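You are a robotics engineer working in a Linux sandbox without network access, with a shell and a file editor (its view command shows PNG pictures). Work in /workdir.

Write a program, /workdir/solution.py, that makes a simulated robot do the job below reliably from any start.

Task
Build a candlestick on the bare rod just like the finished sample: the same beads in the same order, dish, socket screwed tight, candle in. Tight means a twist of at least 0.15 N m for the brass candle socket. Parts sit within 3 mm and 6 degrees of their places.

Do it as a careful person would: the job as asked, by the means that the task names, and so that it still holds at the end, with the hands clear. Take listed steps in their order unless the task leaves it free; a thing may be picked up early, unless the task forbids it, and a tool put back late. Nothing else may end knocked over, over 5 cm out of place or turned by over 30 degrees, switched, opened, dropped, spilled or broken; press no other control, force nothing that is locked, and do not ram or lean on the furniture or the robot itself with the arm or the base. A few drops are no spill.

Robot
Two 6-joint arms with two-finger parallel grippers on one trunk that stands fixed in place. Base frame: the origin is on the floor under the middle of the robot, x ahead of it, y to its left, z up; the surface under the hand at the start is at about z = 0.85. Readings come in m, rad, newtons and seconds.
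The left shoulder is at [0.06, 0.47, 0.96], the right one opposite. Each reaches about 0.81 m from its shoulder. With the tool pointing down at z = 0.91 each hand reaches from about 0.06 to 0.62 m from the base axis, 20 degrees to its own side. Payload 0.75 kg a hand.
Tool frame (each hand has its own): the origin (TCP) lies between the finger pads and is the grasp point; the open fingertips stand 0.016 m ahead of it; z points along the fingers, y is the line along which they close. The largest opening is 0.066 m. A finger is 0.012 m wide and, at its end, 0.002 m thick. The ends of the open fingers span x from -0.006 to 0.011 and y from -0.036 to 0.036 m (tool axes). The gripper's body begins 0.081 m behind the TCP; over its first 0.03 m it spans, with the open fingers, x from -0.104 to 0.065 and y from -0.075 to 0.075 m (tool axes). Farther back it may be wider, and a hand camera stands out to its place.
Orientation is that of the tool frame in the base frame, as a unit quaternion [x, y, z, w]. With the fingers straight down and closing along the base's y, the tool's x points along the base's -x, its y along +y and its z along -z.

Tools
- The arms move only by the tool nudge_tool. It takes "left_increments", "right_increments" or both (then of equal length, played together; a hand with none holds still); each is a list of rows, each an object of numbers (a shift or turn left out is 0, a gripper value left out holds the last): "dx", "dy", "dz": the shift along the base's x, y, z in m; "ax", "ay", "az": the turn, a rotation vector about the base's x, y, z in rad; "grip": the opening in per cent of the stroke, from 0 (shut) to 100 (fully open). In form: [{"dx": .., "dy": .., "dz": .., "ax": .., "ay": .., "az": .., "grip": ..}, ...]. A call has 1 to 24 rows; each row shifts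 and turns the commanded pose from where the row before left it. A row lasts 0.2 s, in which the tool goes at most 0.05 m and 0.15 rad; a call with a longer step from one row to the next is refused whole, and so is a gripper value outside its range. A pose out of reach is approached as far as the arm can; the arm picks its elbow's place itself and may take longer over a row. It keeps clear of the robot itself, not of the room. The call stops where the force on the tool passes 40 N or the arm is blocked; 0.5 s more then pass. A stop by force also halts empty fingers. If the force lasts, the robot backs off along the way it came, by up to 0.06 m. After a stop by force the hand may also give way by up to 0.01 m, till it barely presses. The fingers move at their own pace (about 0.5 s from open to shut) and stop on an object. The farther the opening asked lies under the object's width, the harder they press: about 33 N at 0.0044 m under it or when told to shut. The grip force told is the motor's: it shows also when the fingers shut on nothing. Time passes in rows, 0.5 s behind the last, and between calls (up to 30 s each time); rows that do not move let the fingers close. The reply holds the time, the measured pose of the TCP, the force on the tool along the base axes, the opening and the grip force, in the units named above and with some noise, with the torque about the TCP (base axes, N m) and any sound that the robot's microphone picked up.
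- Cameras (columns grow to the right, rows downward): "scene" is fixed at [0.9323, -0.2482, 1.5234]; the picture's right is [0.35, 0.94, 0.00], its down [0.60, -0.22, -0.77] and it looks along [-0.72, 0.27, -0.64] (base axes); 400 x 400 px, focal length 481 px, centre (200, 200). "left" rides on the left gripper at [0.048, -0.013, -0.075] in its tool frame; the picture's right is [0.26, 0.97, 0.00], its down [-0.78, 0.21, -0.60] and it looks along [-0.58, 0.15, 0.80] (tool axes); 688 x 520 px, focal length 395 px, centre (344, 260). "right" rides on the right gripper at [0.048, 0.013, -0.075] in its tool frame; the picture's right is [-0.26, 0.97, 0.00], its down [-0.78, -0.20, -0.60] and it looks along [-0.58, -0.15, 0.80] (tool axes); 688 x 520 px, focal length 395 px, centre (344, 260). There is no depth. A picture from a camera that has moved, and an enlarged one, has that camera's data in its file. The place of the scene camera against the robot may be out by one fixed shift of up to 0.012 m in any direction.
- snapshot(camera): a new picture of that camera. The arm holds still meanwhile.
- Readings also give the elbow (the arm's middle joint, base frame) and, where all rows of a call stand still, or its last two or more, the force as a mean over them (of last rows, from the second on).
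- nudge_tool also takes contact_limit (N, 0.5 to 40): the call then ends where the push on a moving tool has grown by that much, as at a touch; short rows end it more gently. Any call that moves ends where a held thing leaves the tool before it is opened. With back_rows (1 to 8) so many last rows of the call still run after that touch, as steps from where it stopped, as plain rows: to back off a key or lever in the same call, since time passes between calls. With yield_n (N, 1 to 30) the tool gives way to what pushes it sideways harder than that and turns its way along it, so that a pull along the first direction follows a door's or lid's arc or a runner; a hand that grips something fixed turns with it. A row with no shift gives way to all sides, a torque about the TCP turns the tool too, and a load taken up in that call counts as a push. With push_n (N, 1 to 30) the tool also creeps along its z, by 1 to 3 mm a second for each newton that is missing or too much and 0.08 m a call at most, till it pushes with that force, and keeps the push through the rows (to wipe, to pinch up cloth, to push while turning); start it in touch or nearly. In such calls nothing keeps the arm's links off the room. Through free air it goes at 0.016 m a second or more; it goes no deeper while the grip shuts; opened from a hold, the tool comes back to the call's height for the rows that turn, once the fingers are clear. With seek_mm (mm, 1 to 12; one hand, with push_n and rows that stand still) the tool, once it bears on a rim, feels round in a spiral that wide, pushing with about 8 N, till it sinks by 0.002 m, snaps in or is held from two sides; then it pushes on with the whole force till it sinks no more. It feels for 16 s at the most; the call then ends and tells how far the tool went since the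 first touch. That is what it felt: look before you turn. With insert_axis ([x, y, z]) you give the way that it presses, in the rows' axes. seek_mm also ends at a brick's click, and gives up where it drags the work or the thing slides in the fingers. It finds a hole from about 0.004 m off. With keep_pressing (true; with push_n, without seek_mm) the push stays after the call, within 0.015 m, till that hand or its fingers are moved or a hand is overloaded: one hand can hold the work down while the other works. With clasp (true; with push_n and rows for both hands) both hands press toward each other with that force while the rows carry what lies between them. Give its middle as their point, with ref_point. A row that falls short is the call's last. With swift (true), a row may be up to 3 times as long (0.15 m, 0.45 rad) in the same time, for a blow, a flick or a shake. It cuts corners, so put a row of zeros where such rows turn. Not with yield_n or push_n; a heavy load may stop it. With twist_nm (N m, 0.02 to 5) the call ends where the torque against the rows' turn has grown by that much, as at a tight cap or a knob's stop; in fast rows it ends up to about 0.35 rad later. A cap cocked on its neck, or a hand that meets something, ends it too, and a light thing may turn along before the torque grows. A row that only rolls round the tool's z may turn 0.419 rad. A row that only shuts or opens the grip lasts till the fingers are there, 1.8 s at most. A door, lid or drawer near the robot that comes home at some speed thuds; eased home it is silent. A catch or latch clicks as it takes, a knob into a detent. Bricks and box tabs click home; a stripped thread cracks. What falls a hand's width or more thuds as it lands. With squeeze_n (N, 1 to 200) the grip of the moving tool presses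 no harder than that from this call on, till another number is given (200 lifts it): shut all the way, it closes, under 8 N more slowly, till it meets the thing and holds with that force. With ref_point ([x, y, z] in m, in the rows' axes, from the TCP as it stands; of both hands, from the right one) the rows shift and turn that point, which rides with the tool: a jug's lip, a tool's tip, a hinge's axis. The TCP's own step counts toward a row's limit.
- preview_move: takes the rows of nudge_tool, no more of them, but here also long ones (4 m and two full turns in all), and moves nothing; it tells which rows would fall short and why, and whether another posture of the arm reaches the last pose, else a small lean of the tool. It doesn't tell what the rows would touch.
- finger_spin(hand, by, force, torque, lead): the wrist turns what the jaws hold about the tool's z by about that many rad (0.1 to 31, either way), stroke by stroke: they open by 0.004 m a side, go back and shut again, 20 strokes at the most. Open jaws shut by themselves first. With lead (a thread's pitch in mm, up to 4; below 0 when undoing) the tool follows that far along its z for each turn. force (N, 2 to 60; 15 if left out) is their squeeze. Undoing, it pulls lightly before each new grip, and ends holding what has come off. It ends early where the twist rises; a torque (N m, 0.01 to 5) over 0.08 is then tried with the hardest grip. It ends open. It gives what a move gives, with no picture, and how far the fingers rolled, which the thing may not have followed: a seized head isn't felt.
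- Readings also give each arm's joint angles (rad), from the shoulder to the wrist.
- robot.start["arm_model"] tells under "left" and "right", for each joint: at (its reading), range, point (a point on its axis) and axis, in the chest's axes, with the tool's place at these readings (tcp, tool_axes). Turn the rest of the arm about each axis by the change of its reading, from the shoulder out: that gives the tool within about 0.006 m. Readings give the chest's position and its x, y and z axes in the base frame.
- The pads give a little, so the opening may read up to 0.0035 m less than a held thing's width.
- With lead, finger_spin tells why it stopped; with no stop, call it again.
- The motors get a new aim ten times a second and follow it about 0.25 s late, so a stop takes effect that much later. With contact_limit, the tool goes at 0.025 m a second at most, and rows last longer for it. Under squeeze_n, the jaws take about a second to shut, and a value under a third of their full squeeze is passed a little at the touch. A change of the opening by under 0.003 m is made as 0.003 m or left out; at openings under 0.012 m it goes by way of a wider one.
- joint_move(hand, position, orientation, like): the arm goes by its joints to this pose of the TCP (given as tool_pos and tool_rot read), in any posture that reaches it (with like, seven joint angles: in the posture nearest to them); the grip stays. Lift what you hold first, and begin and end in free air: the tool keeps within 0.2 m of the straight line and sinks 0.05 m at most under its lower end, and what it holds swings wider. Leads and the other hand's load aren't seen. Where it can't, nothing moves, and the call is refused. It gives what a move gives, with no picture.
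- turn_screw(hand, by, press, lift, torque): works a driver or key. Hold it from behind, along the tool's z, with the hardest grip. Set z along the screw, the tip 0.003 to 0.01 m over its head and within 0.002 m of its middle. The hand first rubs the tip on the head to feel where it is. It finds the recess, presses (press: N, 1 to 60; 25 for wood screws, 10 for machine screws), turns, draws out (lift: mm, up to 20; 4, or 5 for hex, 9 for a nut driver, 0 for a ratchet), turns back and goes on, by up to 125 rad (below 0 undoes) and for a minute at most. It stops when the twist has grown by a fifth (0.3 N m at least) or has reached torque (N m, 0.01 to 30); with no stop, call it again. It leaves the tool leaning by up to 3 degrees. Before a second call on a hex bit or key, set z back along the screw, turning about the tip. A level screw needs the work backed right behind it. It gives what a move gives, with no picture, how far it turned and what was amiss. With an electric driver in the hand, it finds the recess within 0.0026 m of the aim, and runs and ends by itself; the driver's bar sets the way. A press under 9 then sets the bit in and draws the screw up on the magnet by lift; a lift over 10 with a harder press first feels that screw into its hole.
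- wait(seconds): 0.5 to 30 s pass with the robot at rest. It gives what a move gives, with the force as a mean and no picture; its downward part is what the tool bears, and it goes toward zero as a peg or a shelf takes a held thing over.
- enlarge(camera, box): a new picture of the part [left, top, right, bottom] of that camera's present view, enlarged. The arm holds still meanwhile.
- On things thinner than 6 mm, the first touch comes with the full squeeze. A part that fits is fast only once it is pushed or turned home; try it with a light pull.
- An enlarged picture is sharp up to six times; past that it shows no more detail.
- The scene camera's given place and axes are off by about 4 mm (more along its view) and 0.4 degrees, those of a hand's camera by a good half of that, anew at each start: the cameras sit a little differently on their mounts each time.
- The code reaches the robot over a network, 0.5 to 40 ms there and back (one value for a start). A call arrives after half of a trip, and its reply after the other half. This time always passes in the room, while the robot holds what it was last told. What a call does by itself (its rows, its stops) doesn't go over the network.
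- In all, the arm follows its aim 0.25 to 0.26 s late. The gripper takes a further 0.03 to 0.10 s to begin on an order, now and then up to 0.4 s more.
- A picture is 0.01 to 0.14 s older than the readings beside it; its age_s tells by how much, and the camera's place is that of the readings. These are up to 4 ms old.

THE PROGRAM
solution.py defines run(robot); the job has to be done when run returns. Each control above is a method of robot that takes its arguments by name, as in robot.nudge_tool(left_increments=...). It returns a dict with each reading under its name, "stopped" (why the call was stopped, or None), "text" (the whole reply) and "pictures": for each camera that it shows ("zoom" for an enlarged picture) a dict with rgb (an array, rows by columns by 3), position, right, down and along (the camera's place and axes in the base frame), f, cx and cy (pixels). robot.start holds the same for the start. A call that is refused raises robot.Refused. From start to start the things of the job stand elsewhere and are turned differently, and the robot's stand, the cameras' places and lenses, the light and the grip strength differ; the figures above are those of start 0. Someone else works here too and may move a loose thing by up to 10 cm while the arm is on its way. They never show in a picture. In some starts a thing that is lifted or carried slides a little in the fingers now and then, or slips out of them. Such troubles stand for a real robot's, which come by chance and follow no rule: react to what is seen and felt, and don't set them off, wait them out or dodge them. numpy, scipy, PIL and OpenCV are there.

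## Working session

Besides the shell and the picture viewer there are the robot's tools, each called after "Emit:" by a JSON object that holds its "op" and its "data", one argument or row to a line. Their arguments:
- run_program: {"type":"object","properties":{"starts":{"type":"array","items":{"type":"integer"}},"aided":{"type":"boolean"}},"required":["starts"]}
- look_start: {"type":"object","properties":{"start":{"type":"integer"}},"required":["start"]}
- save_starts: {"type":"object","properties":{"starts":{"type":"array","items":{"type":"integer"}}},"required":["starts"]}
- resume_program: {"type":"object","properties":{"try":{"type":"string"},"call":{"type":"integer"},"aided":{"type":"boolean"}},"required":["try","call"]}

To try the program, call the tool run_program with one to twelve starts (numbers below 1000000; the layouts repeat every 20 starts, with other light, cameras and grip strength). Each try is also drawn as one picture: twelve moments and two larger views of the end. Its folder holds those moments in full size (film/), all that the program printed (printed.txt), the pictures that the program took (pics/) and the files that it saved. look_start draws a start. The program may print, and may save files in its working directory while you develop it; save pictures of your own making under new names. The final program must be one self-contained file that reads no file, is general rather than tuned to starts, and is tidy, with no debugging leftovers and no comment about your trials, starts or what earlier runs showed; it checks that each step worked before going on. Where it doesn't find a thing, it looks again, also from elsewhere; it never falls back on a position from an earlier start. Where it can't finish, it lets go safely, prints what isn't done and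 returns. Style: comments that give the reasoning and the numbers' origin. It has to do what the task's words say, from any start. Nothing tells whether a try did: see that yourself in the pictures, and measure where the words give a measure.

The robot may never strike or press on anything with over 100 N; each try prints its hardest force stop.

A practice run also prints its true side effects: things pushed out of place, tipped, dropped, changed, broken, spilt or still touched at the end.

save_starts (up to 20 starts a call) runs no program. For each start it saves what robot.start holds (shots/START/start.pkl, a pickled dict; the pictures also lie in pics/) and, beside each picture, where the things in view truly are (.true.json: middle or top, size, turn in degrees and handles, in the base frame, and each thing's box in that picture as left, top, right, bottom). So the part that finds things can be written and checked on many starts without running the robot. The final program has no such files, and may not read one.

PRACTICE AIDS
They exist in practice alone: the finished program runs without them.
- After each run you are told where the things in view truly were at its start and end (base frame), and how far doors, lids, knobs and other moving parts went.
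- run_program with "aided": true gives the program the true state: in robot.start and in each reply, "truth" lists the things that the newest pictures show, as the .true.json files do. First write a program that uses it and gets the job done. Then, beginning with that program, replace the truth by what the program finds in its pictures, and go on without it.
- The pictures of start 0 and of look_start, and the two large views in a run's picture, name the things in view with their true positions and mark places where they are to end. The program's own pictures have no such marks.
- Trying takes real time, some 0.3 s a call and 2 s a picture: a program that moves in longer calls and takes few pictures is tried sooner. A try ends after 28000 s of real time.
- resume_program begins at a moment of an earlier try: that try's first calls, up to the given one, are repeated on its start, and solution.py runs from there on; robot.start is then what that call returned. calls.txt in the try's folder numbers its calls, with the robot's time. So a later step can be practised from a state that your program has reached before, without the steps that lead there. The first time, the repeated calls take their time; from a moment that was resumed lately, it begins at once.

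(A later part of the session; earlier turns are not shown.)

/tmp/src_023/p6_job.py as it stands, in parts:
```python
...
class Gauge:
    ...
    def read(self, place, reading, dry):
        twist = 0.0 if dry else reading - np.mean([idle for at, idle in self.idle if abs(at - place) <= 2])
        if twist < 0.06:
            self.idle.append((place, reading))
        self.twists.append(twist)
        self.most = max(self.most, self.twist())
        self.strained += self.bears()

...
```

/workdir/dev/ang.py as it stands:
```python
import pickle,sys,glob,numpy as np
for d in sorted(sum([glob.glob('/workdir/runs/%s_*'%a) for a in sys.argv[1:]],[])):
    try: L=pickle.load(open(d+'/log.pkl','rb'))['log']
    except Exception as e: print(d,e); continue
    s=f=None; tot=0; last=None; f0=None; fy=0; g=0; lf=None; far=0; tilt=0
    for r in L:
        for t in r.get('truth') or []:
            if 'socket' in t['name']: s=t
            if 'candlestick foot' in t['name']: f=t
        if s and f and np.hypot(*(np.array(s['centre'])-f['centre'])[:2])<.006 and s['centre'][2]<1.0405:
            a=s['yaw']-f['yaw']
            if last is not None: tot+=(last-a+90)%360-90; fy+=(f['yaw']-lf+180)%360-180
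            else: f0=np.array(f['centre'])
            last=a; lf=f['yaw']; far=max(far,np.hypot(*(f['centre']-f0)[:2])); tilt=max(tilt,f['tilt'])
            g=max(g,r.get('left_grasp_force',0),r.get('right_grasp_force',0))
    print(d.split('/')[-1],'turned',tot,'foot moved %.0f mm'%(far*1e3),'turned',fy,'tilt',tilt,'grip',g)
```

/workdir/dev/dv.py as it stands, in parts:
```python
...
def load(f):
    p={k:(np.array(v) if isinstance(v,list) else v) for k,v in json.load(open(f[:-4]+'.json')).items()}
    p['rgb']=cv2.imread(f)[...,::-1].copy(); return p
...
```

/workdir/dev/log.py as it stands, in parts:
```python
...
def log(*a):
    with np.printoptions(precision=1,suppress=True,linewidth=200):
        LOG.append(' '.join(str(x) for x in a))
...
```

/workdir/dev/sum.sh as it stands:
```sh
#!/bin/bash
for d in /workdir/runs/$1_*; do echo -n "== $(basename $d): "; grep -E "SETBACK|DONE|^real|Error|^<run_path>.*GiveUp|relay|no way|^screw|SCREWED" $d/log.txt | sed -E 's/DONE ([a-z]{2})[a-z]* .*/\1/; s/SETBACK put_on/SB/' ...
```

Emit:
{"op": "run_program", "data": {
  "starts": [4,18,3,6,22,25],
  "aided": true
}}

```text
start 4: the program ran to its end; ended at 1148 s after 918 calls; force stops 0; side effects: none; picture: runs/029_start4/film.png
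truly, at the start (base frame, m): candlestick foot middle [0.32, -0.03, 0.939], turned -97.0 degrees; teal cone bead middle [0.312, -0.348, 0.86], turned -11.0 degrees; yellow ball bead middle [0.274, 0.245, 0.863], turned 101.0 degrees; purple ring bead middle [0.471, -0.152, 0.857], turned -83.0 degrees; pink drum bead middle [0.379, 0.116, 0.861], turned 168.0 degrees; black disc bead middle [0.279, -0.136, 0.856], turned -93.0 degrees; orange spindle bead middle [0.292, 0.091, 0.86], turned -97.0 degrees; green ball bead middle [0.267, -0.213, 0.863], turned -6.0 degrees; grey drip dish middle [0.446, 0.101, 0.854], turned -4.0 degrees; cream candle middle [0.295, -0.274, 0.89], turned -43.0 degrees; brass candle socket middle [0.405, -0.297, 0.865], turned 151.0 degrees; blue ball bead middle [0.356, -0.13, 0.863], turned -90.0 degrees; finished sample candlestick middle [0.404, 0.215, 0.98], turned -75.0 degrees; red ring bead middle [0.452, -0.02, 0.857], turned -90.0 degrees; candle block middle [0.438, -0.22, 0.862], turned -90.0 degrees; clean paper cup middle [0.55, -0.05, 0.892], turned -80.0 degrees
truly, at the end (base frame, m): candlestick foot middle [0.315, -0.052, 0.939], turned -122.0 degrees; teal cone bead middle [0.315, -0.052, 0.884], turned -19.0 degrees; yellow ball bead middle [0.315, -0.052, 0.907], turned 35.0 degrees; purple ring bead middle [0.315, -0.052, 0.927], turned -103.0 degrees; pink drum bead middle [0.315, -0.052, 0.945], turned 69.0 degrees; black disc bead middle [0.315, -0.052, 0.962], turned -64.0 degrees; orange spindle bead middle [0.315, -0.052, 0.978], turned -98.0 degrees; green ball bead middle [0.315, -0.052, 1.001], turned 20.0 degrees; grey drip dish middle [0.315, -0.052, 1.018], turned -37.0 degrees; cream candle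 middle [0.315, -0.052, 1.07], turned -58.0 degrees; brass candle socket middle [0.315, -0.052, 1.033], turned 71.0 degrees; finished sample candlestick middle [0.404, 0.215, 0.98], turned -75.0 degrees; candle block middle [0.438, -0.22, 0.862], turned -90.0 degrees; blue ball bead middle [0.356, -0.13, 0.863], turned -90.0 degrees; scale tare button middle [0.544, -0.285, 0.869], slid to -0.0 (shut 0.0, open 0.002); clean paper cup middle [0.54, 0.235, 0.892], turned -95.0 degrees
truly, parts that move: scale tare button slides from 0 (shut) to 2 (open) mm: -0 at the start, -0 to -0 on the way, -0 at the end

start 18: the program ran to its end; ended at 1170 s after 960 calls; force stops 0; side effects: none; picture: runs/029_start18/film.png
truly, at the start (base frame, m): candlestick foot middle [0.395, -0.02, 0.939], turned -90.0 degrees; teal cone bead middle [0.353, -0.244, 0.86], turned 18.0 degrees; yellow ball bead middle [0.31, -0.012, 0.863], turned -113.0 degrees; purple ring bead middle [0.48, -0.126, 0.857], turned 170.0 degrees; pink drum bead middle [0.314, 0.169, 0.861], turned 22.0 degrees; black disc bead middle [0.346, -0.118, 0.856], turned -105.0 degrees; orange spindle bead middle [0.379, 0.092, 0.86], turned 43.0 degrees; green ball bead middle [0.459, -0.299, 0.863], turned -41.0 degrees; grey drip dish middle [0.482, 0.108, 0.855], turned -94.0 degrees; cream candle middle [0.387, -0.317, 0.89], turned 171.0 degrees; brass candle socket middle [0.42, -0.212, 0.865], turned 38.0 degrees; blue ball bead middle [0.406, -0.13, 0.863], turned -90.0 degrees; finished sample candlestick middle [0.444, 0.211, 0.98], turned -82.0 degrees; red ring bead middle [0.502, -0.02, 0.857], turned -90.0 degrees; candle block middle [0.488, -0.22, 0.862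], turned -90.0 degrees; clean paper cup middle [0.6, -0.05, 0.892], turned -80.0 degrees
truly, at the end (base frame, m): candlestick foot middle [0.396, -0.034, 0.939], turned -107.0 degrees; teal cone bead middle [0.397, -0.034, 0.884], turned 84.0 degrees; yellow ball bead middle [0.396, -0.035, 0.907], turned -166.0 degrees; purple ring bead middle [0.396, -0.035, 0.927], turned -168.0 degrees; pink drum bead middle [0.396, -0.035, 0.945], turned -47.0 degrees; black disc bead middle [0.396, -0.034, 0.962], turned -78.0 degrees; orange spindle bead middle [0.396, -0.034, 0.978], turned -19.0 degrees; green ball bead middle [0.396, -0.034, 1.001], turned -80.0 degrees; grey drip dish middle [0.396, -0.035, 1.018], turned -159.0 degrees; cream candle middle [0.397, -0.034, 1.07], turned -119.0 degrees; brass candle socket middle [0.396, -0.034, 1.033], turned 11.0 degrees; finished sample candlestick middle [0.444, 0.211, 0.98], turned -82.0 degrees; candle block middle [0.488, -0.22, 0.862], turned -90.0 degrees; blue ball bead middle [0.406, -0.13, 0.863], turned -90.0 degrees
truly, parts that move: scale tare button slides from 0 (shut) to 2 (open) mm: -0 at the start, -0 to -0 on the way, -0 at the end
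Not confirmed: the socket is as tight as the fingers can turn it, but only 0.13 N m are sure.

start 3: the program ran to its end; ended at 975 s after 772 calls; force stops 0; side effects: none; picture: runs/029_start3/film.png
truly, at the start (base frame, m): candlestick foot middle [0.447, -0.078, 0.939], turned -95.0 degrees; teal cone bead middle [0.366, -0.271, 0.86], turned -92.0 degrees; yellow ball bead middle [0.405, 0.023, 0.863], turned -86.0 degrees; purple ring bead middle [0.546, -0.136, 0.857], turned -89.0 degrees; pink drum bead middle [0.383, 0.195, 0.861], turned -56.0 degrees; black disc bead middle [0.363, -0.181, 0.856], turned -87.0 degrees; orange spindle bead middle [0.382, 0.104, 0.86], turned 94.0 degrees; green ball bead middle [0.475, -0.38, 0.863], turned 102.0 degrees; grey drip dish middle [0.488, 0.035, 0.855], turned -103.0 degrees; cream candle middle [0.452, -0.246, 0.89], turned -72.0 degrees; brass candle socket middle [0.543, -0.413, 0.865], turned -52.0 degrees; blue ball bead middle [0.456, -0.18, 0.863], turned -90.0 degrees; finished sample candlestick middle [0.498, 0.14, 0.98], turned -87.0 degrees; candle block middle [0.538, -0.27, 0.862], turned -90.0 degrees; red ring bead middle [0.552, -0.07, 0.857], turned -90.0 degrees; clean paper cup middle [0.65, -0.1, 0.892], turned -80.0 degrees
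truly, at the end (base frame, m): candlestick foot middle [0.445, -0.081, 0.939], turned -97.0 degrees; teal cone bead middle [0.445, -0.081, 0.884], turned -108.0 degrees; yellow ball bead middle [0.445, -0.082, 0.907], turned -55.0 degrees; purple ring bead middle [0.445, -0.082, 0.927], turned -107.0 degrees; pink drum bead middle [0.445, -0.082, 0.945], turned -44.0 degrees; black disc bead middle [0.445, -0.081, 0.962], turned -45.0 degrees; orange spindle bead middle [0.445, -0.082, 0.978], turned 76.0 degrees; green ball bead middle [0.445, -0.082, 1.001], turned 90.0 degrees; grey drip dish middle [0.445, -0.082, 1.018], turned -94.0 degrees; cream candle middle [0.445, -0.081, 1.07], turned -91.0 degrees; brass candle socket middle [0.445, -0.081, 1.033], turned -84.0 degrees; blue ball bead middle [0.456, -0.18, 0.863], turned -90.0 degrees; finished sample candlestick middle [0.498, 0.14, 0.98], turned -87.0 degrees; candle block middle [0.538, -0.27, 0.862], turned -90.0 degrees
truly, parts that move: scale tare button slides from 0 (shut) to 2 (open) mm: -0 at the start, -0 to -0 on the way, -0 at the end

start 6: the program ran to its end; ended at 945 s after 761 calls; force stops 0; side effects: none; picture: runs/029_start6/film.png
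truly, at the start (base frame, m): candlestick foot middle [0.445, 0.08, 0.939], turned -90.0 degrees; teal cone bead middle [0.427, -0.1, 0.86], turned 12.0 degrees; yellow ball bead middle [0.359, 0.053, 0.863], turned -134.0 degrees; purple ring bead middle [0.376, 0.204, 0.857], turned -1.0 degrees; pink drum bead middle [0.407, 0.274, 0.861], turned -7.0 degrees; black disc bead middle [0.397, -0.026, 0.856], turned -91.0 degrees; orange spindle bead middle [0.448, 0.189, 0.86], turned -75.0 degrees; green ball bead middle [0.544, -0.25, 0.863], turned -71.0 degrees; grey drip dish middle [0.534, 0.193, 0.855], turned -89.0 degrees; cream candle middle [0.398, -0.217, 0.89], turned 15.0 degrees; brass candle socket middle [0.428, -0.162, 0.865], turned 29.0 degrees; blue ball bead middle [0.456, -0.03, 0.863], turned -90.0 degrees; finished sample candlestick middle [0.509, 0.31, 0.98], turned -77.0 degrees; candle block middle [0.538, -0.12, 0.862], turned -90.0 degrees; red ring bead middle [0.552, 0.08, 0.857], turned -90.0 degrees; clean paper cup middle [0.64, 0.145, 0.892], turned -125.0 degrees
truly, at the end (base frame, m): candlestick foot middle [0.441, 0.085, 0.939], turned -87.0 degrees; teal cone bead middle [0.44, 0.084, 0.884], turned 27.0 degrees; yellow ball bead middle [0.441, 0.085, 0.907], turned -139.0 degrees; purple ring bead middle [0.441, 0.085, 0.927], turned -29.0 degrees; pink drum bead middle [0.441, 0.084, 0.945], turned -46.0 degrees; black disc bead middle [0.44, 0.084, 0.962], turned -103.0 degrees; orange spindle bead middle [0.441, 0.085, 0.978], turned -115.0 degrees; green ball bead middle [0.441, 0.084, 1.001], turned -72.0 degrees; grey drip dish middle [0.44, 0.084, 1.018], turned -112.0 degrees; cream candle middle [0.441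, 0.084, 1.07], turned -30.0 degrees; brass candle socket middle [0.441, 0.085, 1.033], turned 31.0 degrees; finished sample candlestick middle [0.509, 0.31, 0.98], turned -77.0 degrees
truly, parts that move: scale tare button slides from 0 (shut) to 2 (open) mm: -0 at the start, -0 to -0 on the way, -0 at the end

start 22: the program ran to its end; ended at 1065 s after 854 calls; force stops 0; side effects: none; picture: runs/029_start22/film.png
truly, at the start (base frame, m): candlestick foot middle [0.354, 0.037, 0.939], turned -87.0 degrees; teal cone bead middle [0.349, -0.198, 0.86], turned -87.0 degrees; yellow ball bead middle [0.287, 0.149, 0.863], turned -47.0 degrees; purple ring bead middle [0.44, -0.087, 0.857], turned 125.0 degrees; pink drum bead middle [0.249, 0.225, 0.861], turned -59.0 degrees; black disc bead middle [0.291, -0.069, 0.856], turned 178.0 degrees; orange spindle bead middle [0.355, 0.139, 0.86], turned -93.0 degrees; green ball bead middle [0.302, -0.315, 0.863], turned 63.0 degrees; grey drip dish middle [0.444, 0.141, 0.855], turned -89.0 degrees; cream candle middle [0.313, -0.128, 0.89], turned 7.0 degrees; brass candle socket middle [0.393, -0.266, 0.865], turned -164.0 degrees; finished sample candlestick middle [0.411, 0.256, 0.98], turned -85.0 degrees; blue ball bead middle [0.356, -0.08, 0.863], turned -90.0 degrees; candle block middle [0.438, -0.17, 0.862], turned -90.0 degrees; clean paper cup middle [0.54, 0.285, 0.892], turned -95.0 degrees; clean paper cup middle [0.55, 0.19, 0.892], turned -40.0 degrees
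truly, at the end (base frame, m): candlestick foot middle [0.351, 0.041, 0.939], turned -88.0 degrees; teal cone bead middle [0.351, 0.041, 0.884], turned -141.0 degrees; yellow ball bead middle [0.351, 0.041, 0.907], turned 67.0 degrees; purple ring bead middle [0.35, 0.041, 0.927], turned 89.0 degrees; pink drum bead middle [0.351, 0.041, 0.945], turned -91.0 degrees; black disc bead middle [0.35, 0.041, 0.962], turned 161.0 degrees; orange spindle bead middle [0.351, 0.041, 0.978], turned -101.0 degrees; green ball bead middle [0.351, 0.041, 1.001], turned 45.0 degrees; grey drip dish middle [0.351, 0.041, 1.018], turned -136.0 degrees; cream candle middle [0.351, 0.041, 1.07], turned 10.0 degrees; brass candle socket middle [0.351, 0.041, 1.033], turned 145.0 degrees; finished sample candlestick middle [0.411, 0.256, 0.98], turned -85.0 degrees; candle block middle [0.438, -0.17, 0.862], turned -90.0 degrees; clean paper cup middle [0.54, 0.285, 0.892], turned -95.0 degrees; blue ball bead middle [0.356, -0.08, 0.863], turned -90.0 degrees; scale tare button middle [0.544, -0.235, 0.869], slid to -0.0 (shut 0.0, open 0.002)
truly, parts that move: scale tare button slides from 0 (shut) to 2 (open) mm: -0 at the start, -0 to -0 on the way, -0 at the end

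start 25: the program ran to its end; ended at 999 s after 787 calls; force stops 0; side effects: none; picture: runs/029_start25/film.png
truly, at the start (base frame, m): candlestick foot middle [0.399, -0.013, 0.939], turned -88.0 degrees; teal cone bead middle [0.403, -0.217, 0.86], turned -94.0 degrees; yellow ball bead middle [0.308, 0.111, 0.863], turned 101.0 degrees; purple ring bead middle [0.497, -0.132, 0.857], turned 38.0 degrees; pink drum bead middle [0.322, 0.177, 0.861], turned 158.0 degrees; black disc bead middle [0.321, -0.129, 0.856], turned 95.0 degrees; orange spindle bead middle [0.379, 0.088, 0.86], turned -77.0 degrees; green ball bead middle [0.481, -0.317, 0.863], turned -12.0 degrees; grey drip dish middle [0.475, 0.101, 0.855], turned -102.0 degrees; cream candle middle [0.319, -0.279, 0.89], turned 117.0 degrees; brass candle socket middle [0.382, -0.295, 0.865], turned -65.0 degrees; finished sample candlestick middle [0.422, 0.211, 0.98], turned -81.0 degrees; blue ball bead middle [0.406, -0.13, 0.863], turned -90.0 degrees; red ring bead middle [0.502, -0.02, 0.857], turned -90.0 degrees; candle block middle [0.488, -0.22, 0.862], turned -90.0 degrees; clean paper cup middle [0.6, -0.05, 0.892], turned -80.0 degrees
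truly, at the end (base frame, m): candlestick foot middle [0.396, -0.016, 0.939], turned -91.0 degrees; teal cone bead middle [0.396, -0.016, 0.884], turned 2.0 degrees; yellow ball bead middle [0.395, -0.017, 0.907], turned 101.0 degrees; purple ring bead middle [0.396, -0.017, 0.927], turned 60.0 degrees; pink drum bead middle [0.395, -0.017, 0.945], turned 105.0 degrees; black disc bead middle [0.395, -0.017, 0.962], turned 105.0 degrees; orange spindle bead middle [0.395, -0.017, 0.978], turned -120.0 degrees; green ball bead middle [0.396, -0.016, 1.001], turned -24.0 degrees; grey drip dish middle [0.396, -0.017, 1.018], turned -115.0 degrees; cream candle middle [0.396, -0.016, 1.07], turned 99.0 degrees; brass candle socket middle [0.396, -0.016, 1.033], turned -138.0 degrees; finished sample candlestick middle [0.422, 0.211, 0.98], turned -81.0 degrees; candle block middle [0.488, -0.22, 0.862], turned -90.0 degrees; blue ball bead middle [0.406, -0.13, 0.863], turned -90.0 degrees
truly, parts that move: scale tare button slides from 0 (shut) to 2 (open) mm: -0 at the start, -0 to -0 on the way, -0 at the end
```

```bash
cd /workdir; dev/sum.sh 029; python3 dev/ang.py 029; python3 dev/t1.py 029
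```

```text
== 029_start18: SB ('teal',) it isn't where it was 70;te;ye;pu;SB ('pink',) stopped in row 5 (left hand): the held thing left the tool; the commanded pose is now the measured one 212;pi;bl;SB ('orange',) stopped in row 4 (left hand): the held thing left the tool; the commanded pose is now the measured one 308;or;gr;di;screw right tilt 0.45 1.0 -1.0;SCREWED 0.126 level 0.0;so;ca;real 2318 s cpu 25;

Not confirmed: the socket is as tight as the fingers can turn it, but only 0.13 N m are sure.
== 029_start22: te;SB ('yellow',) stopped in row 5 (right hand): the held thing left the tool; the commanded pose is now the measured one 129;relay yellow [275. 150. 863.];ye;pu;pi;bl;or;gr;di;screw left tilt 0.30 1.3 -1.3;SCREWED 0.170 level 0.0;so;ca;real 2041 s cpu 29;

== 029_start25: te;ye;SB ('purple',) stopped in row 5 (right hand): the held thing left the tool; the commanded pose is now the measured one 157;pu;pi;bl;or;gr;di;screw right tilt 0.60 1.1 -1.1;SCREWED 0.169 level 0.0;so;ca;real 1927 s cpu 23;

== 029_start3: te;ye;pu;pi;bl;or;gr;di;screw right tilt 0.45 1.1 -1.1;SCREWED 0.179 level 0.0;so;ca;real 1846 s cpu 23;

== 029_start4: te;ye;pu;pi;bl;or;gr;di;screw right tilt 0.00 1.4 -1.4;SCREWED 0.164 level 0.0;so;ca;real 2302 s cpu 23;

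== 029_start6: te;ye;pu;pi;bl;or;gr;di;screw left tilt 0.60 1.3 -1.3;SCREWED 0.176 level 0.0;so;relay candle [400. -75. 890.];ca;real 1843 s cpu 27;

029_start18 turned 2231.0 foot moved 15 mm turned -17.0 tilt 1 grip 21.8
029_start22 turned 2196.0 foot moved 6 mm turned -1.0 tilt 1 grip 26.0
029_start25 turned 2195.0 foot moved 5 mm turned -2.0 tilt 0 grip 33.9
029_start3 turned 2195.0 foot moved 4 mm turned -2.0 tilt 0 grip 33.9
029_start4 turned 2205.0 foot moved 21 mm turned -25.0 tilt 1 grip 21.7
029_start6 turned 2192.0 foot moved 7 mm turned 3.0 tilt 1 grip 33.8
```

View /workdir/dev/m.png

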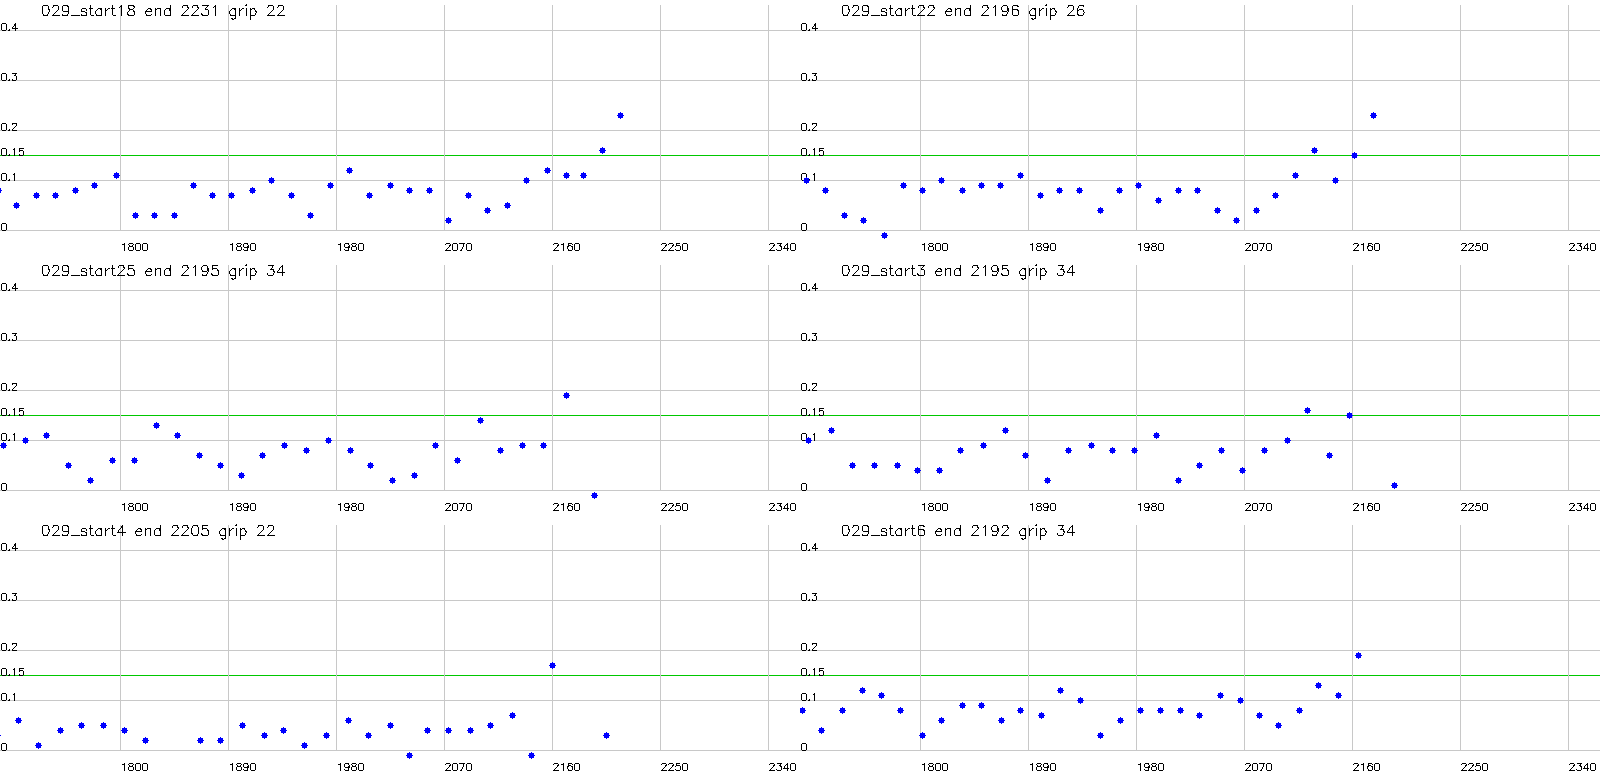

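```bash
cd /workdir; for s in 18 4 22 3; do echo == $s; grep -E "twist/Fz|  end" runs/029_start$s/log.txt | tail -$([ $s = 18 ] && echo 26 || echo 14) | cut -c1-190; done; python3 - <<'E'
import pickle,glob
G={}
for d in sorted(glob.glob('/workdir/runs/*_start*/log.pkl')):
    s=int(d.split('start')[1].split('/')[0])
    if s in G: continue
    try: L=pickle.load(open(d,'rb'))['log']
    except Exception: continue
    g=max([max(r.get('left_grasp_force',0),r.get('right_grasp_force',0)) for r in L]+[0])
    if g>18: G[s]=g
print(sorted(G.items()))
E
```

```text
== 18
  twist/Fz 3 -4 -3 -3 2 -1 -1 | 6 6 4 1 0 -0 -0 sure -0.042 
  end [ 1.  -0.4 -1.4] Fz -0 T 0.07 w 26.5 [0.394, -0.023, 1.034] -92.0 0 96.0
  twist/Fz -0 3 1 -3 2 4 -1 | 7 7 6 -2 1 1 0 sure -0.022 
  end [-0.5 -0.3 -1.4] Fz 0 T 0.07 w 26.5 [0.394, -0.023, 1.033] -92.0 0 341.0
  twist/Fz 1 1 2 -4 0 -4 -3 | 7 6 6 -4 1 2 1 sure -0.036 
  end [ 0.4 -0.6 -0.5] Fz 1 T 0.05 w 26.5 [0.394, -0.023, 1.033] -92.0 0 226.0
  twist/Fz 2 5 5 5 9 15 | 9 8 7 -3 2 3 sure 0.066 
  end [-0.3 -0.3  0.1] Fz 3 T 0.23 w 26.9 [0.394, -0.024, 1.033] -93.0 0 132.0
  twist/Fz 9 16 21 13 18 11 10 14 13 4 | 4 5 4 5 5 4 4 4 3 5 sure 0.126 slipping
  end [-0.3  2.5  1. ] Fz 5 T 0.11 w 25.8 [0.394, -0.024, 1.033] -93.0 0 130.0
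  twist/Fz 18 11 14 14 15 17 20 9 15 15 15 3 | 6 4 5 5 5 4 4 3 3 4 4 4 sure 0.123 slipping
  end [ 0.3  2.4 -0.6] Fz 4 T 0.10 w 25.8 [0.394, -0.025, 1.033] -94.0 0 128.0
  twist/Fz 13 16 16 10 11 16 12 13 18 16 13 11 | 6 7 6 6 6 5 6 6 6 6 6 5 sure 0.112 
  end [ 0.2 -4.2 -0.1] Fz 5 T 0.18 w 26.2 [0.394, -0.03, 1.033] -100.0 0 125.0
  twist/Fz 17 11 13 16 9 9 18 10 13 11 2 6 | 6 5 5 4 5 4 4 5 4 4 4 4 sure 0.098 
  end [0.6 1.5 0.1] Fz 4 T 0.13 w 26.2 [0.396, -0.03, 1.033] -101.0 0 123.0
  twist/Fz 10 9 10 8 16 16 13 14 7 9 20 16 | 6 6 6 6 7 5 5 5 5 4 4 5 sure 0.117 
  end [ 0.  -1.8  0. ] Fz 5 T 0.23 w 26.9 [0.396, -0.032, 1.033] -103.0 0 122.0
  twist/Fz 13 12 7 16 13 17 18 10 13 10 7 15 | 6 4 5 5 4 5 4 4 4 4 1 3 sure 0.116 
  end [-0.5 -1.3  0.3] Fz 3 T 0.22 w 26.9 [0.396, -0.032, 1.033] -104.0 0 120.0
  twist/Fz 11 10 | 5 4 sure 0.042 slipping
  end [-0.6  0.5 -0.1] Fz 4 T 0.18 w 26.2 [0.396, -0.033, 1.033] -104.0 0 119.0
  twist/Fz 13 3 9 12 | 5 5 4 3 sure 0.048 slipping
  end [-0.5  1.5 -0.1] Fz 3 T 0.20 w 25.8 [0.396, -0.033, 1.033] -105.0 0 119.0
  twist/Fz 7 14 -1 10 7 18 16 4 | 2 4 5 5 5 5 4 2 sure 0.108 slipping
  end [-0.   1.8 -0.1] Fz 2 T 0.12 w 25.8 [0.396, -0.035, 1.033] -107.0 0 118.0
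== 4
  twist/Fz 17 7 16 10 11 -2 1 8 8 12 11 6 | -0 -4 -1 0 0 -10 -13 -8 -11 -9 -8 -14 sure 0.085 
  end [-1.4 -1.6  3.2] Fz -14 T 0.10 w 26.6 [0.316, -0.042, 1.033] -108.0 0 206.0
  twist/Fz 14 13 16 15 15 12 10 7 10 10 17 16 | 0 -0 1 0 -0 -0 1 0 1 0 1 0 sure 0.107 
  end [ 0.1 -0.5  2. ] Fz 0 T 0.20 w 26.6 [0.316, -0.043, 1.033] -110.0 0 204.0
  twist/Fz 20 14 10 13 20 18 13 11 10 9 11 12 | 5 0 7 6 7 0 0 6 6 2 7 8 sure 0.129 
  end [0.1 2.3 0.7] Fz 8 T 0.16 w 26.9 [0.317, -0.043, 1.033] -110.0 0 201.0
  twist/Fz 13 13 17 15 19 19 22 23 | 7 8 7 4 3 8 9 8 sure 0.164 
  end [ 2.  -1.8 -1.2] Fz 8 T 0.27 w 26.9 [0.317, -0.043, 1.033] -110.0 0 199.0
  twist/Fz 10 14 8 8 16 9 16 13 15 16 15 12 | -3 -0 0 -6 -1 -4 -3 -1 -1 -6 -13 -8 sure 0.111 
  end [-1.3 -2.8  1.3] Fz -8 T 0.16 w 26.9 [0.316, -0.048, 1.033] -116.0 0 197.0
  twist/Fz 9 11 11 14 14 14 17 13 10 16 12 17 | 1 -0 0 2 6 8 3 2 12 1 12 1 sure 0.112 
  end [-0.3  3.2 -2.7] Fz 1 T 0.21 w 26.9 [0.316, -0.048, 1.033] -117.0 0 195.0
  twist/Fz 10 11 12 13 7 12 7 10 3 17 5 10 | 1 -4 0 0 -1 -3 -5 -2 -6 0 -2 -2 sure 0.085 
  end [-1.1 -2.3  2.6] Fz -2 T 0.14 w 26.9 [0.315, -0.052, 1.033] -122.0 0 193.0
== 22
  twist/Fz 1 0 -3 -2 -5 4 2 3 -0 | 6 6 7 7 6 1 1 -0 1 sure -0.019 
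  end [-1.1 -0.5 -1.9] Fz 1 T 0.08 w 26.9 [0.35, 0.041, 1.034] -87.0 0 234.0
  twist/Fz 0 2 5 3 4 3 -2 1 1 | 6 4 5 3 -1 0 0 -0 0 sure -0.005 
  end [-1.2 -0.7 -1.7] Fz 0 T 0.09 w 26.9 [0.35, 0.041, 1.033] -87.0 0 87.0
  twist/Fz -3 0 2 -0 -2 -1 1 4 8 | 6 6 7 6 5 0 0 -0 1 sure -0.003 
  end [-1.3 -0.   2.2] Fz 1 T 0.16 w 26.9 [0.35, 0.041, 1.033] -87.0 0 300.0
  twist/Fz 1 7 17 | 6 6 6 sure 0.081 
  end [-0.4 -0.2 -0.1] Fz 6 T 0.23 w 26.6 [0.35, 0.041, 1.033] -87.0 0 251.0
  twist/Fz 15 18 17 17 19 17 14 9 11 18 17 24 | 5 4 5 4 4 1 4 4 3 3 1 5 sure 0.160 
  end [-1.8  0.3  0.6] Fz 5 T 0.32 w 26.9 [0.35, 0.041, 1.033] -87.0 0 238.0
  twist/Fz 17 21 14 24 | 5 3 3 3 sure 0.161 
  end [0.1 0.1 0.1] Fz 3 T 0.33 w 26.6 [0.35, 0.041, 1.033] -88.0 0 236.0
  twist/Fz 16 19 19 15 9 13 12 18 16 25 | 4 -0 0 2 2 2 1 3 2 1 sure 0.170 
  end [ 2.2 -0.2  0.9] Fz 1 T 0.33 w 26.6 [0.35, 0.041, 1.033] -88.0 0 233.0
== 3
  twist/Fz 3 -3 -1 1 -1 -2 0 | 8 8 6 3 1 0 0 sure -0.035 
  end [ 0.7 -0.3 -1.2] Fz 0 T 0.08 w 26.5 [0.445, -0.081, 1.034] -96.0 0 14.0
  twist/Fz 0 4 2 -2 4 3 1 | 9 7 6 -3 2 1 2 sure -0.017 
  end [ 0.7 -0.9 -2.3] Fz 2 T 0.08 w 26.4 [0.445, -0.081, 1.033] -96.0 0 248.0
  twist/Fz -1 3 -4 1 3 -3 0 | 9 7 7 2 1 1 -0 sure -0.031 
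  end [-0.1 -0.3 -0.3] Fz -0 T 0.08 w 26.4 [0.445, -0.081, 1.033] -96.0 0 121.0
  twist/Fz 1 8 1 11 | 8 8 7 -3 sure 0.021 
  end [ 0.4 -0.1  0.3] Fz -3 T 0.15 w 26.4 [0.444, -0.081, 1.033] -96.0 0 50.0
  twist/Fz 11 13 9 9 10 13 15 16 15 19 20 21 | 6 6 5 5 6 6 6 5 6 4 5 5 sure 0.153 
  end [ 0.3 -0.3 -0.6] Fz 5 T 0.29 w 26.5 [0.444, -0.081, 1.033] -97.0 0 23.0
  twist/Fz 17 21 19 21 26 | 6 6 6 6 1 sure 0.178 
  end [0.2 0.6 1.5] Fz 1 T 0.35 w 26.3 [0.444, -0.081, 1.033] -97.0 0 15.0
  twist/Fz 11 23 24 | 1 6 4 sure 0.179 
  end [0.  0.1 0.8] Fz 4 T 0.34 w 26.4 [0.445, -0.081, 1.033] -97.0 0 13.0
[(1, 24.7), (2, 31.9), (3, 33.7), (4, 22.0), (5, 22.8), (6, 33.8), (7, 29.7), (8, 25.7), (9, 33.9), (11, 31.6), (12, 28.8), (13, 33.7), (14, 24.4), (15, 29.0), (16, 33.8), (17, 33.0), (18, 21.7), (19, 33.9), (22, 26.0), (25, 33.9)]
```

```bash
cd /workdir; cat > dev/final.sh <<'E'
#!/bin/bash
cd /workdir; python3 - <<'P'
import glob,re
parts=[''.join(l for l in open(f) if '#DEV' not in l).strip('\n') for f in sorted(glob.glob('src/p*.py'))]
text=parts[0]
for p in parts[1:]: text+=('\n\n' if text.endswith('"""') else '\n\n\n')+p
open('solution.py','w').write(text+'\n')
P
python3 -m py_compile solution.py; wc solution.py
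E
chmod +x dev/final.sh; dev/final.sh; python3 -m pyflakes solution.py 2>&1 | head; python3 - <<'E'
import ast,re,collections
s=open('/workdir/solution.py').read(); t=ast.parse(s)
loads=collections.Counter(); stores=collections.Counter()
for n in ast.walk(t):
    if isinstance(n,ast.Name): (loads if isinstance(n.ctx,ast.Load) else stores)[n.id]+=1
    elif isinstance(n,ast.Attribute): (loads if isinstance(n.ctx,ast.Load) else stores)[n.attr]+=1
    elif isinstance(n,(ast.FunctionDef,ast.ClassDef)): stores[n.name]+=1
    elif isinstance(n,ast.alias): stores[n.asname or n.name]+=1
print('unused',[k for k in stores if not loads[k]])
for f in ast.walk(t):
    if isinstance(f,ast.FunctionDef):
        L={n.id for n in ast.walk(f) if isinstance(n,ast.Name) and isinstance(n.ctx,ast.Load)}
        S={n.id for n in ast.walk(f) if isinstance(n,ast.Name) and isinstance(n.ctx,ast.Store)}|{a.arg for a in f.args.args}
        if S-L-{'_','self'}: print(f.name,S-L-{'_','self'})
print([ (i+1,len(l)) for i,l in enumerate(s.split('\n')) if len(l)>120].__len__(), max(map(len,s.split('\n'))))
E
awk 'length>120{print NR": "length}' solution.py | tr '\n' ' '
```

```text
  2157  13878 108767 solution.py
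python3.13: No module named pyflakes
unused ['run', 'least_squares', '__init__', 'ray', '_']
edges_at {'reach'}
survey {'score'}
learn_errors {'fits'}
enter {'miss'}
26 140
467: 123 727: 124 898: 140 924: 129 1039: 133 1043: 123 1064: 132 1097: 132 1116: 128 1155: 128 1208: 126 1268: 140 1296: 130 1299: 127 1343: 129 1475: 123 1623: 125 1651: 135 1662: 122 1699: 132 1777: 131 1783: 126 1899: 123 1919: 131 1954: 121 2000: 121 
```

```bash
cd /workdir; awk 'length>120 && !/#DEV/{print FILENAME":"FNR": "$0}' src/p*.py
```

```text
src/p3_arm.py:48:         root = [(x, y, z) for x, z in ((-0.027, -0.055), (0.036, -0.046), (0.036, -0.060), (-0.02, -0.081), (0.02, -0.081))
src/p3_arm.py:309:             (p, R), (p1, R1) = self.command, self.pose_for(self.joints_for(*self.read)[0] + self.lead + self.strain(self.q))
src/p4_plan.py:101:         for way in sorted(ways, key=lambda way: np.linalg.norm(np.diff(way, axis=0) * [1, 1, 1, 0.1, 0.1], axis=1).sum() + 0.02 * len(way)):
src/p4_plan.py:127:     ways = [[a, b]] + [[a, raised(a, z, back), raised(b, z, back), b] for z in floor + np.arange(4) * 0.04 for back in (0, 0.06)]
src/p5_room.py:95:             fit = fit_part(view, kind, centre, axis, (0.02, 0.02, 0.005 if raised else 0.0015), lean, 0.003 if axis is UP else 0.006)
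src/p5_room.py:99:         fit.merit = fit.support * min(1, fit.seen / 0.5) * np.clip(1.5 * inside - 0.6 * outside * (kind not in GREY), 0, 1)
src/p5_room.py:120:     left, middle, right = (np.mean([along_axis(view, view.like("rod"), places, heights, d + e) for e in (-0.001, 0, 0.001)], axis=0)
src/p5_room.py:153:             scores[i] += np.mean([along_axis(view, coloured, places[i], beaded, d) for d in (-0.012, 0, 0.012)], axis=0).sum(axis=1)
src/p5_room.py:172:         like = np.mean([along_axis(view, view.like(kind), foot, heights, d)[0] for d in (-0.008, -0.004, 0.004, 0.008)], axis=0)
src/p5_room.py:211:             centres, bearings, doubts = (np.array(part) for part in zip(*((s.thing.centre, s.bearing, [s.doubt]) for s in own)))
src/p5_room.py:265:         return np.r_[self.foot.centre[:2], self.socket_level + SHAPES["socket"].height if "socket" in self.built else ROD_TOP]
src/p5_room.py:325:         return self.hide_arms(self.scene.look_at(column(*centre[:2], radius + 0.022, centre[2] + 0.55 * height, centre[2] - 0.55 * height)))
src/p5_room.py:354:             close = self.hide_known(self.close_up(view, centre, 0.05 if axes else 1.1 * shape.radius, shape.height), kind, centre)
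src/p5_room.py:358:                     merit = fit.merit if axis is UP else 1.5 * fit.merit - 0.55     # with so many guesses, some suit by chance
src/p5_room.py:402:         self.ground = cv2.convexHull(np.float32([thing.centre[:2] for thing in [*self.things.values(), self.foot, self.sample]]))
src/p6_job.py:76:     return 0.008 + max(hidden, np.max(0.85 * r - height) - shape.height / 2)    # the fixed camera looks down at 40 degrees
src/p6_job.py:226:             seen, distance = arm.would_see(poses, np.array([t.centre for t in self.room.things.values() if t.kind in BEADS]))
src/p6_job.py:256:         merit = np.minimum(gap / 0.015, 1) + 0.5 * np.minimum(reach / 0.03, 1) - 0.2 * np.abs(stages[0][:, 3] - arm.heading(stages[0]))
src/p6_job.py:267:         return self.best_pose(arm, stages, hand_points(jaw_width(thing.shape)), self.room.obstacles(without=thing), 0.006)
src/p6_job.py:304:         return [Thing(kind, np.r_[x, y, shape.rest(axis)], axis) for x, y, _ in sorted(places, key=lambda p: abs(p[1]) + 0.5 * p[0])
src/p6_job.py:385:         self.room.things[place.kind] = Thing(place.kind, np.r_[(arm.p + arm.R @ arm.load.centre)[:2], place.centre[2]], place.axis)
src/p6_job.py:391:         options = [(*self.at_table(arm, place, grip), place) for place in self.free_places(arm.load.kind, -0.5 < grip < 0.85)]
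src/p6_job.py:513:         if flat(room.follow_foot(room.overview(), room.foot, room.level(), room.sample).centre - room.foot.centre) > 0.008:
src/p6_job.py:534:             free = (reach_margin(arm, poses) > 0.015) & (clearance(arm, poses, cloud, self.room.obstacles(self.room.foot)) > 0.015)
src/p6_job.py:570:         fit = max((fit_part(view, "socket", guess, UP, (off, off, off / 2), 0.006, 1.5 * off) for off in (0.003, 0.008)),
src/p6_job.py:621:                 bears = self.turn_socket(arm, centre, first - last, 0.3, gauge, gauge.BEARING if low else np.inf) and low
```

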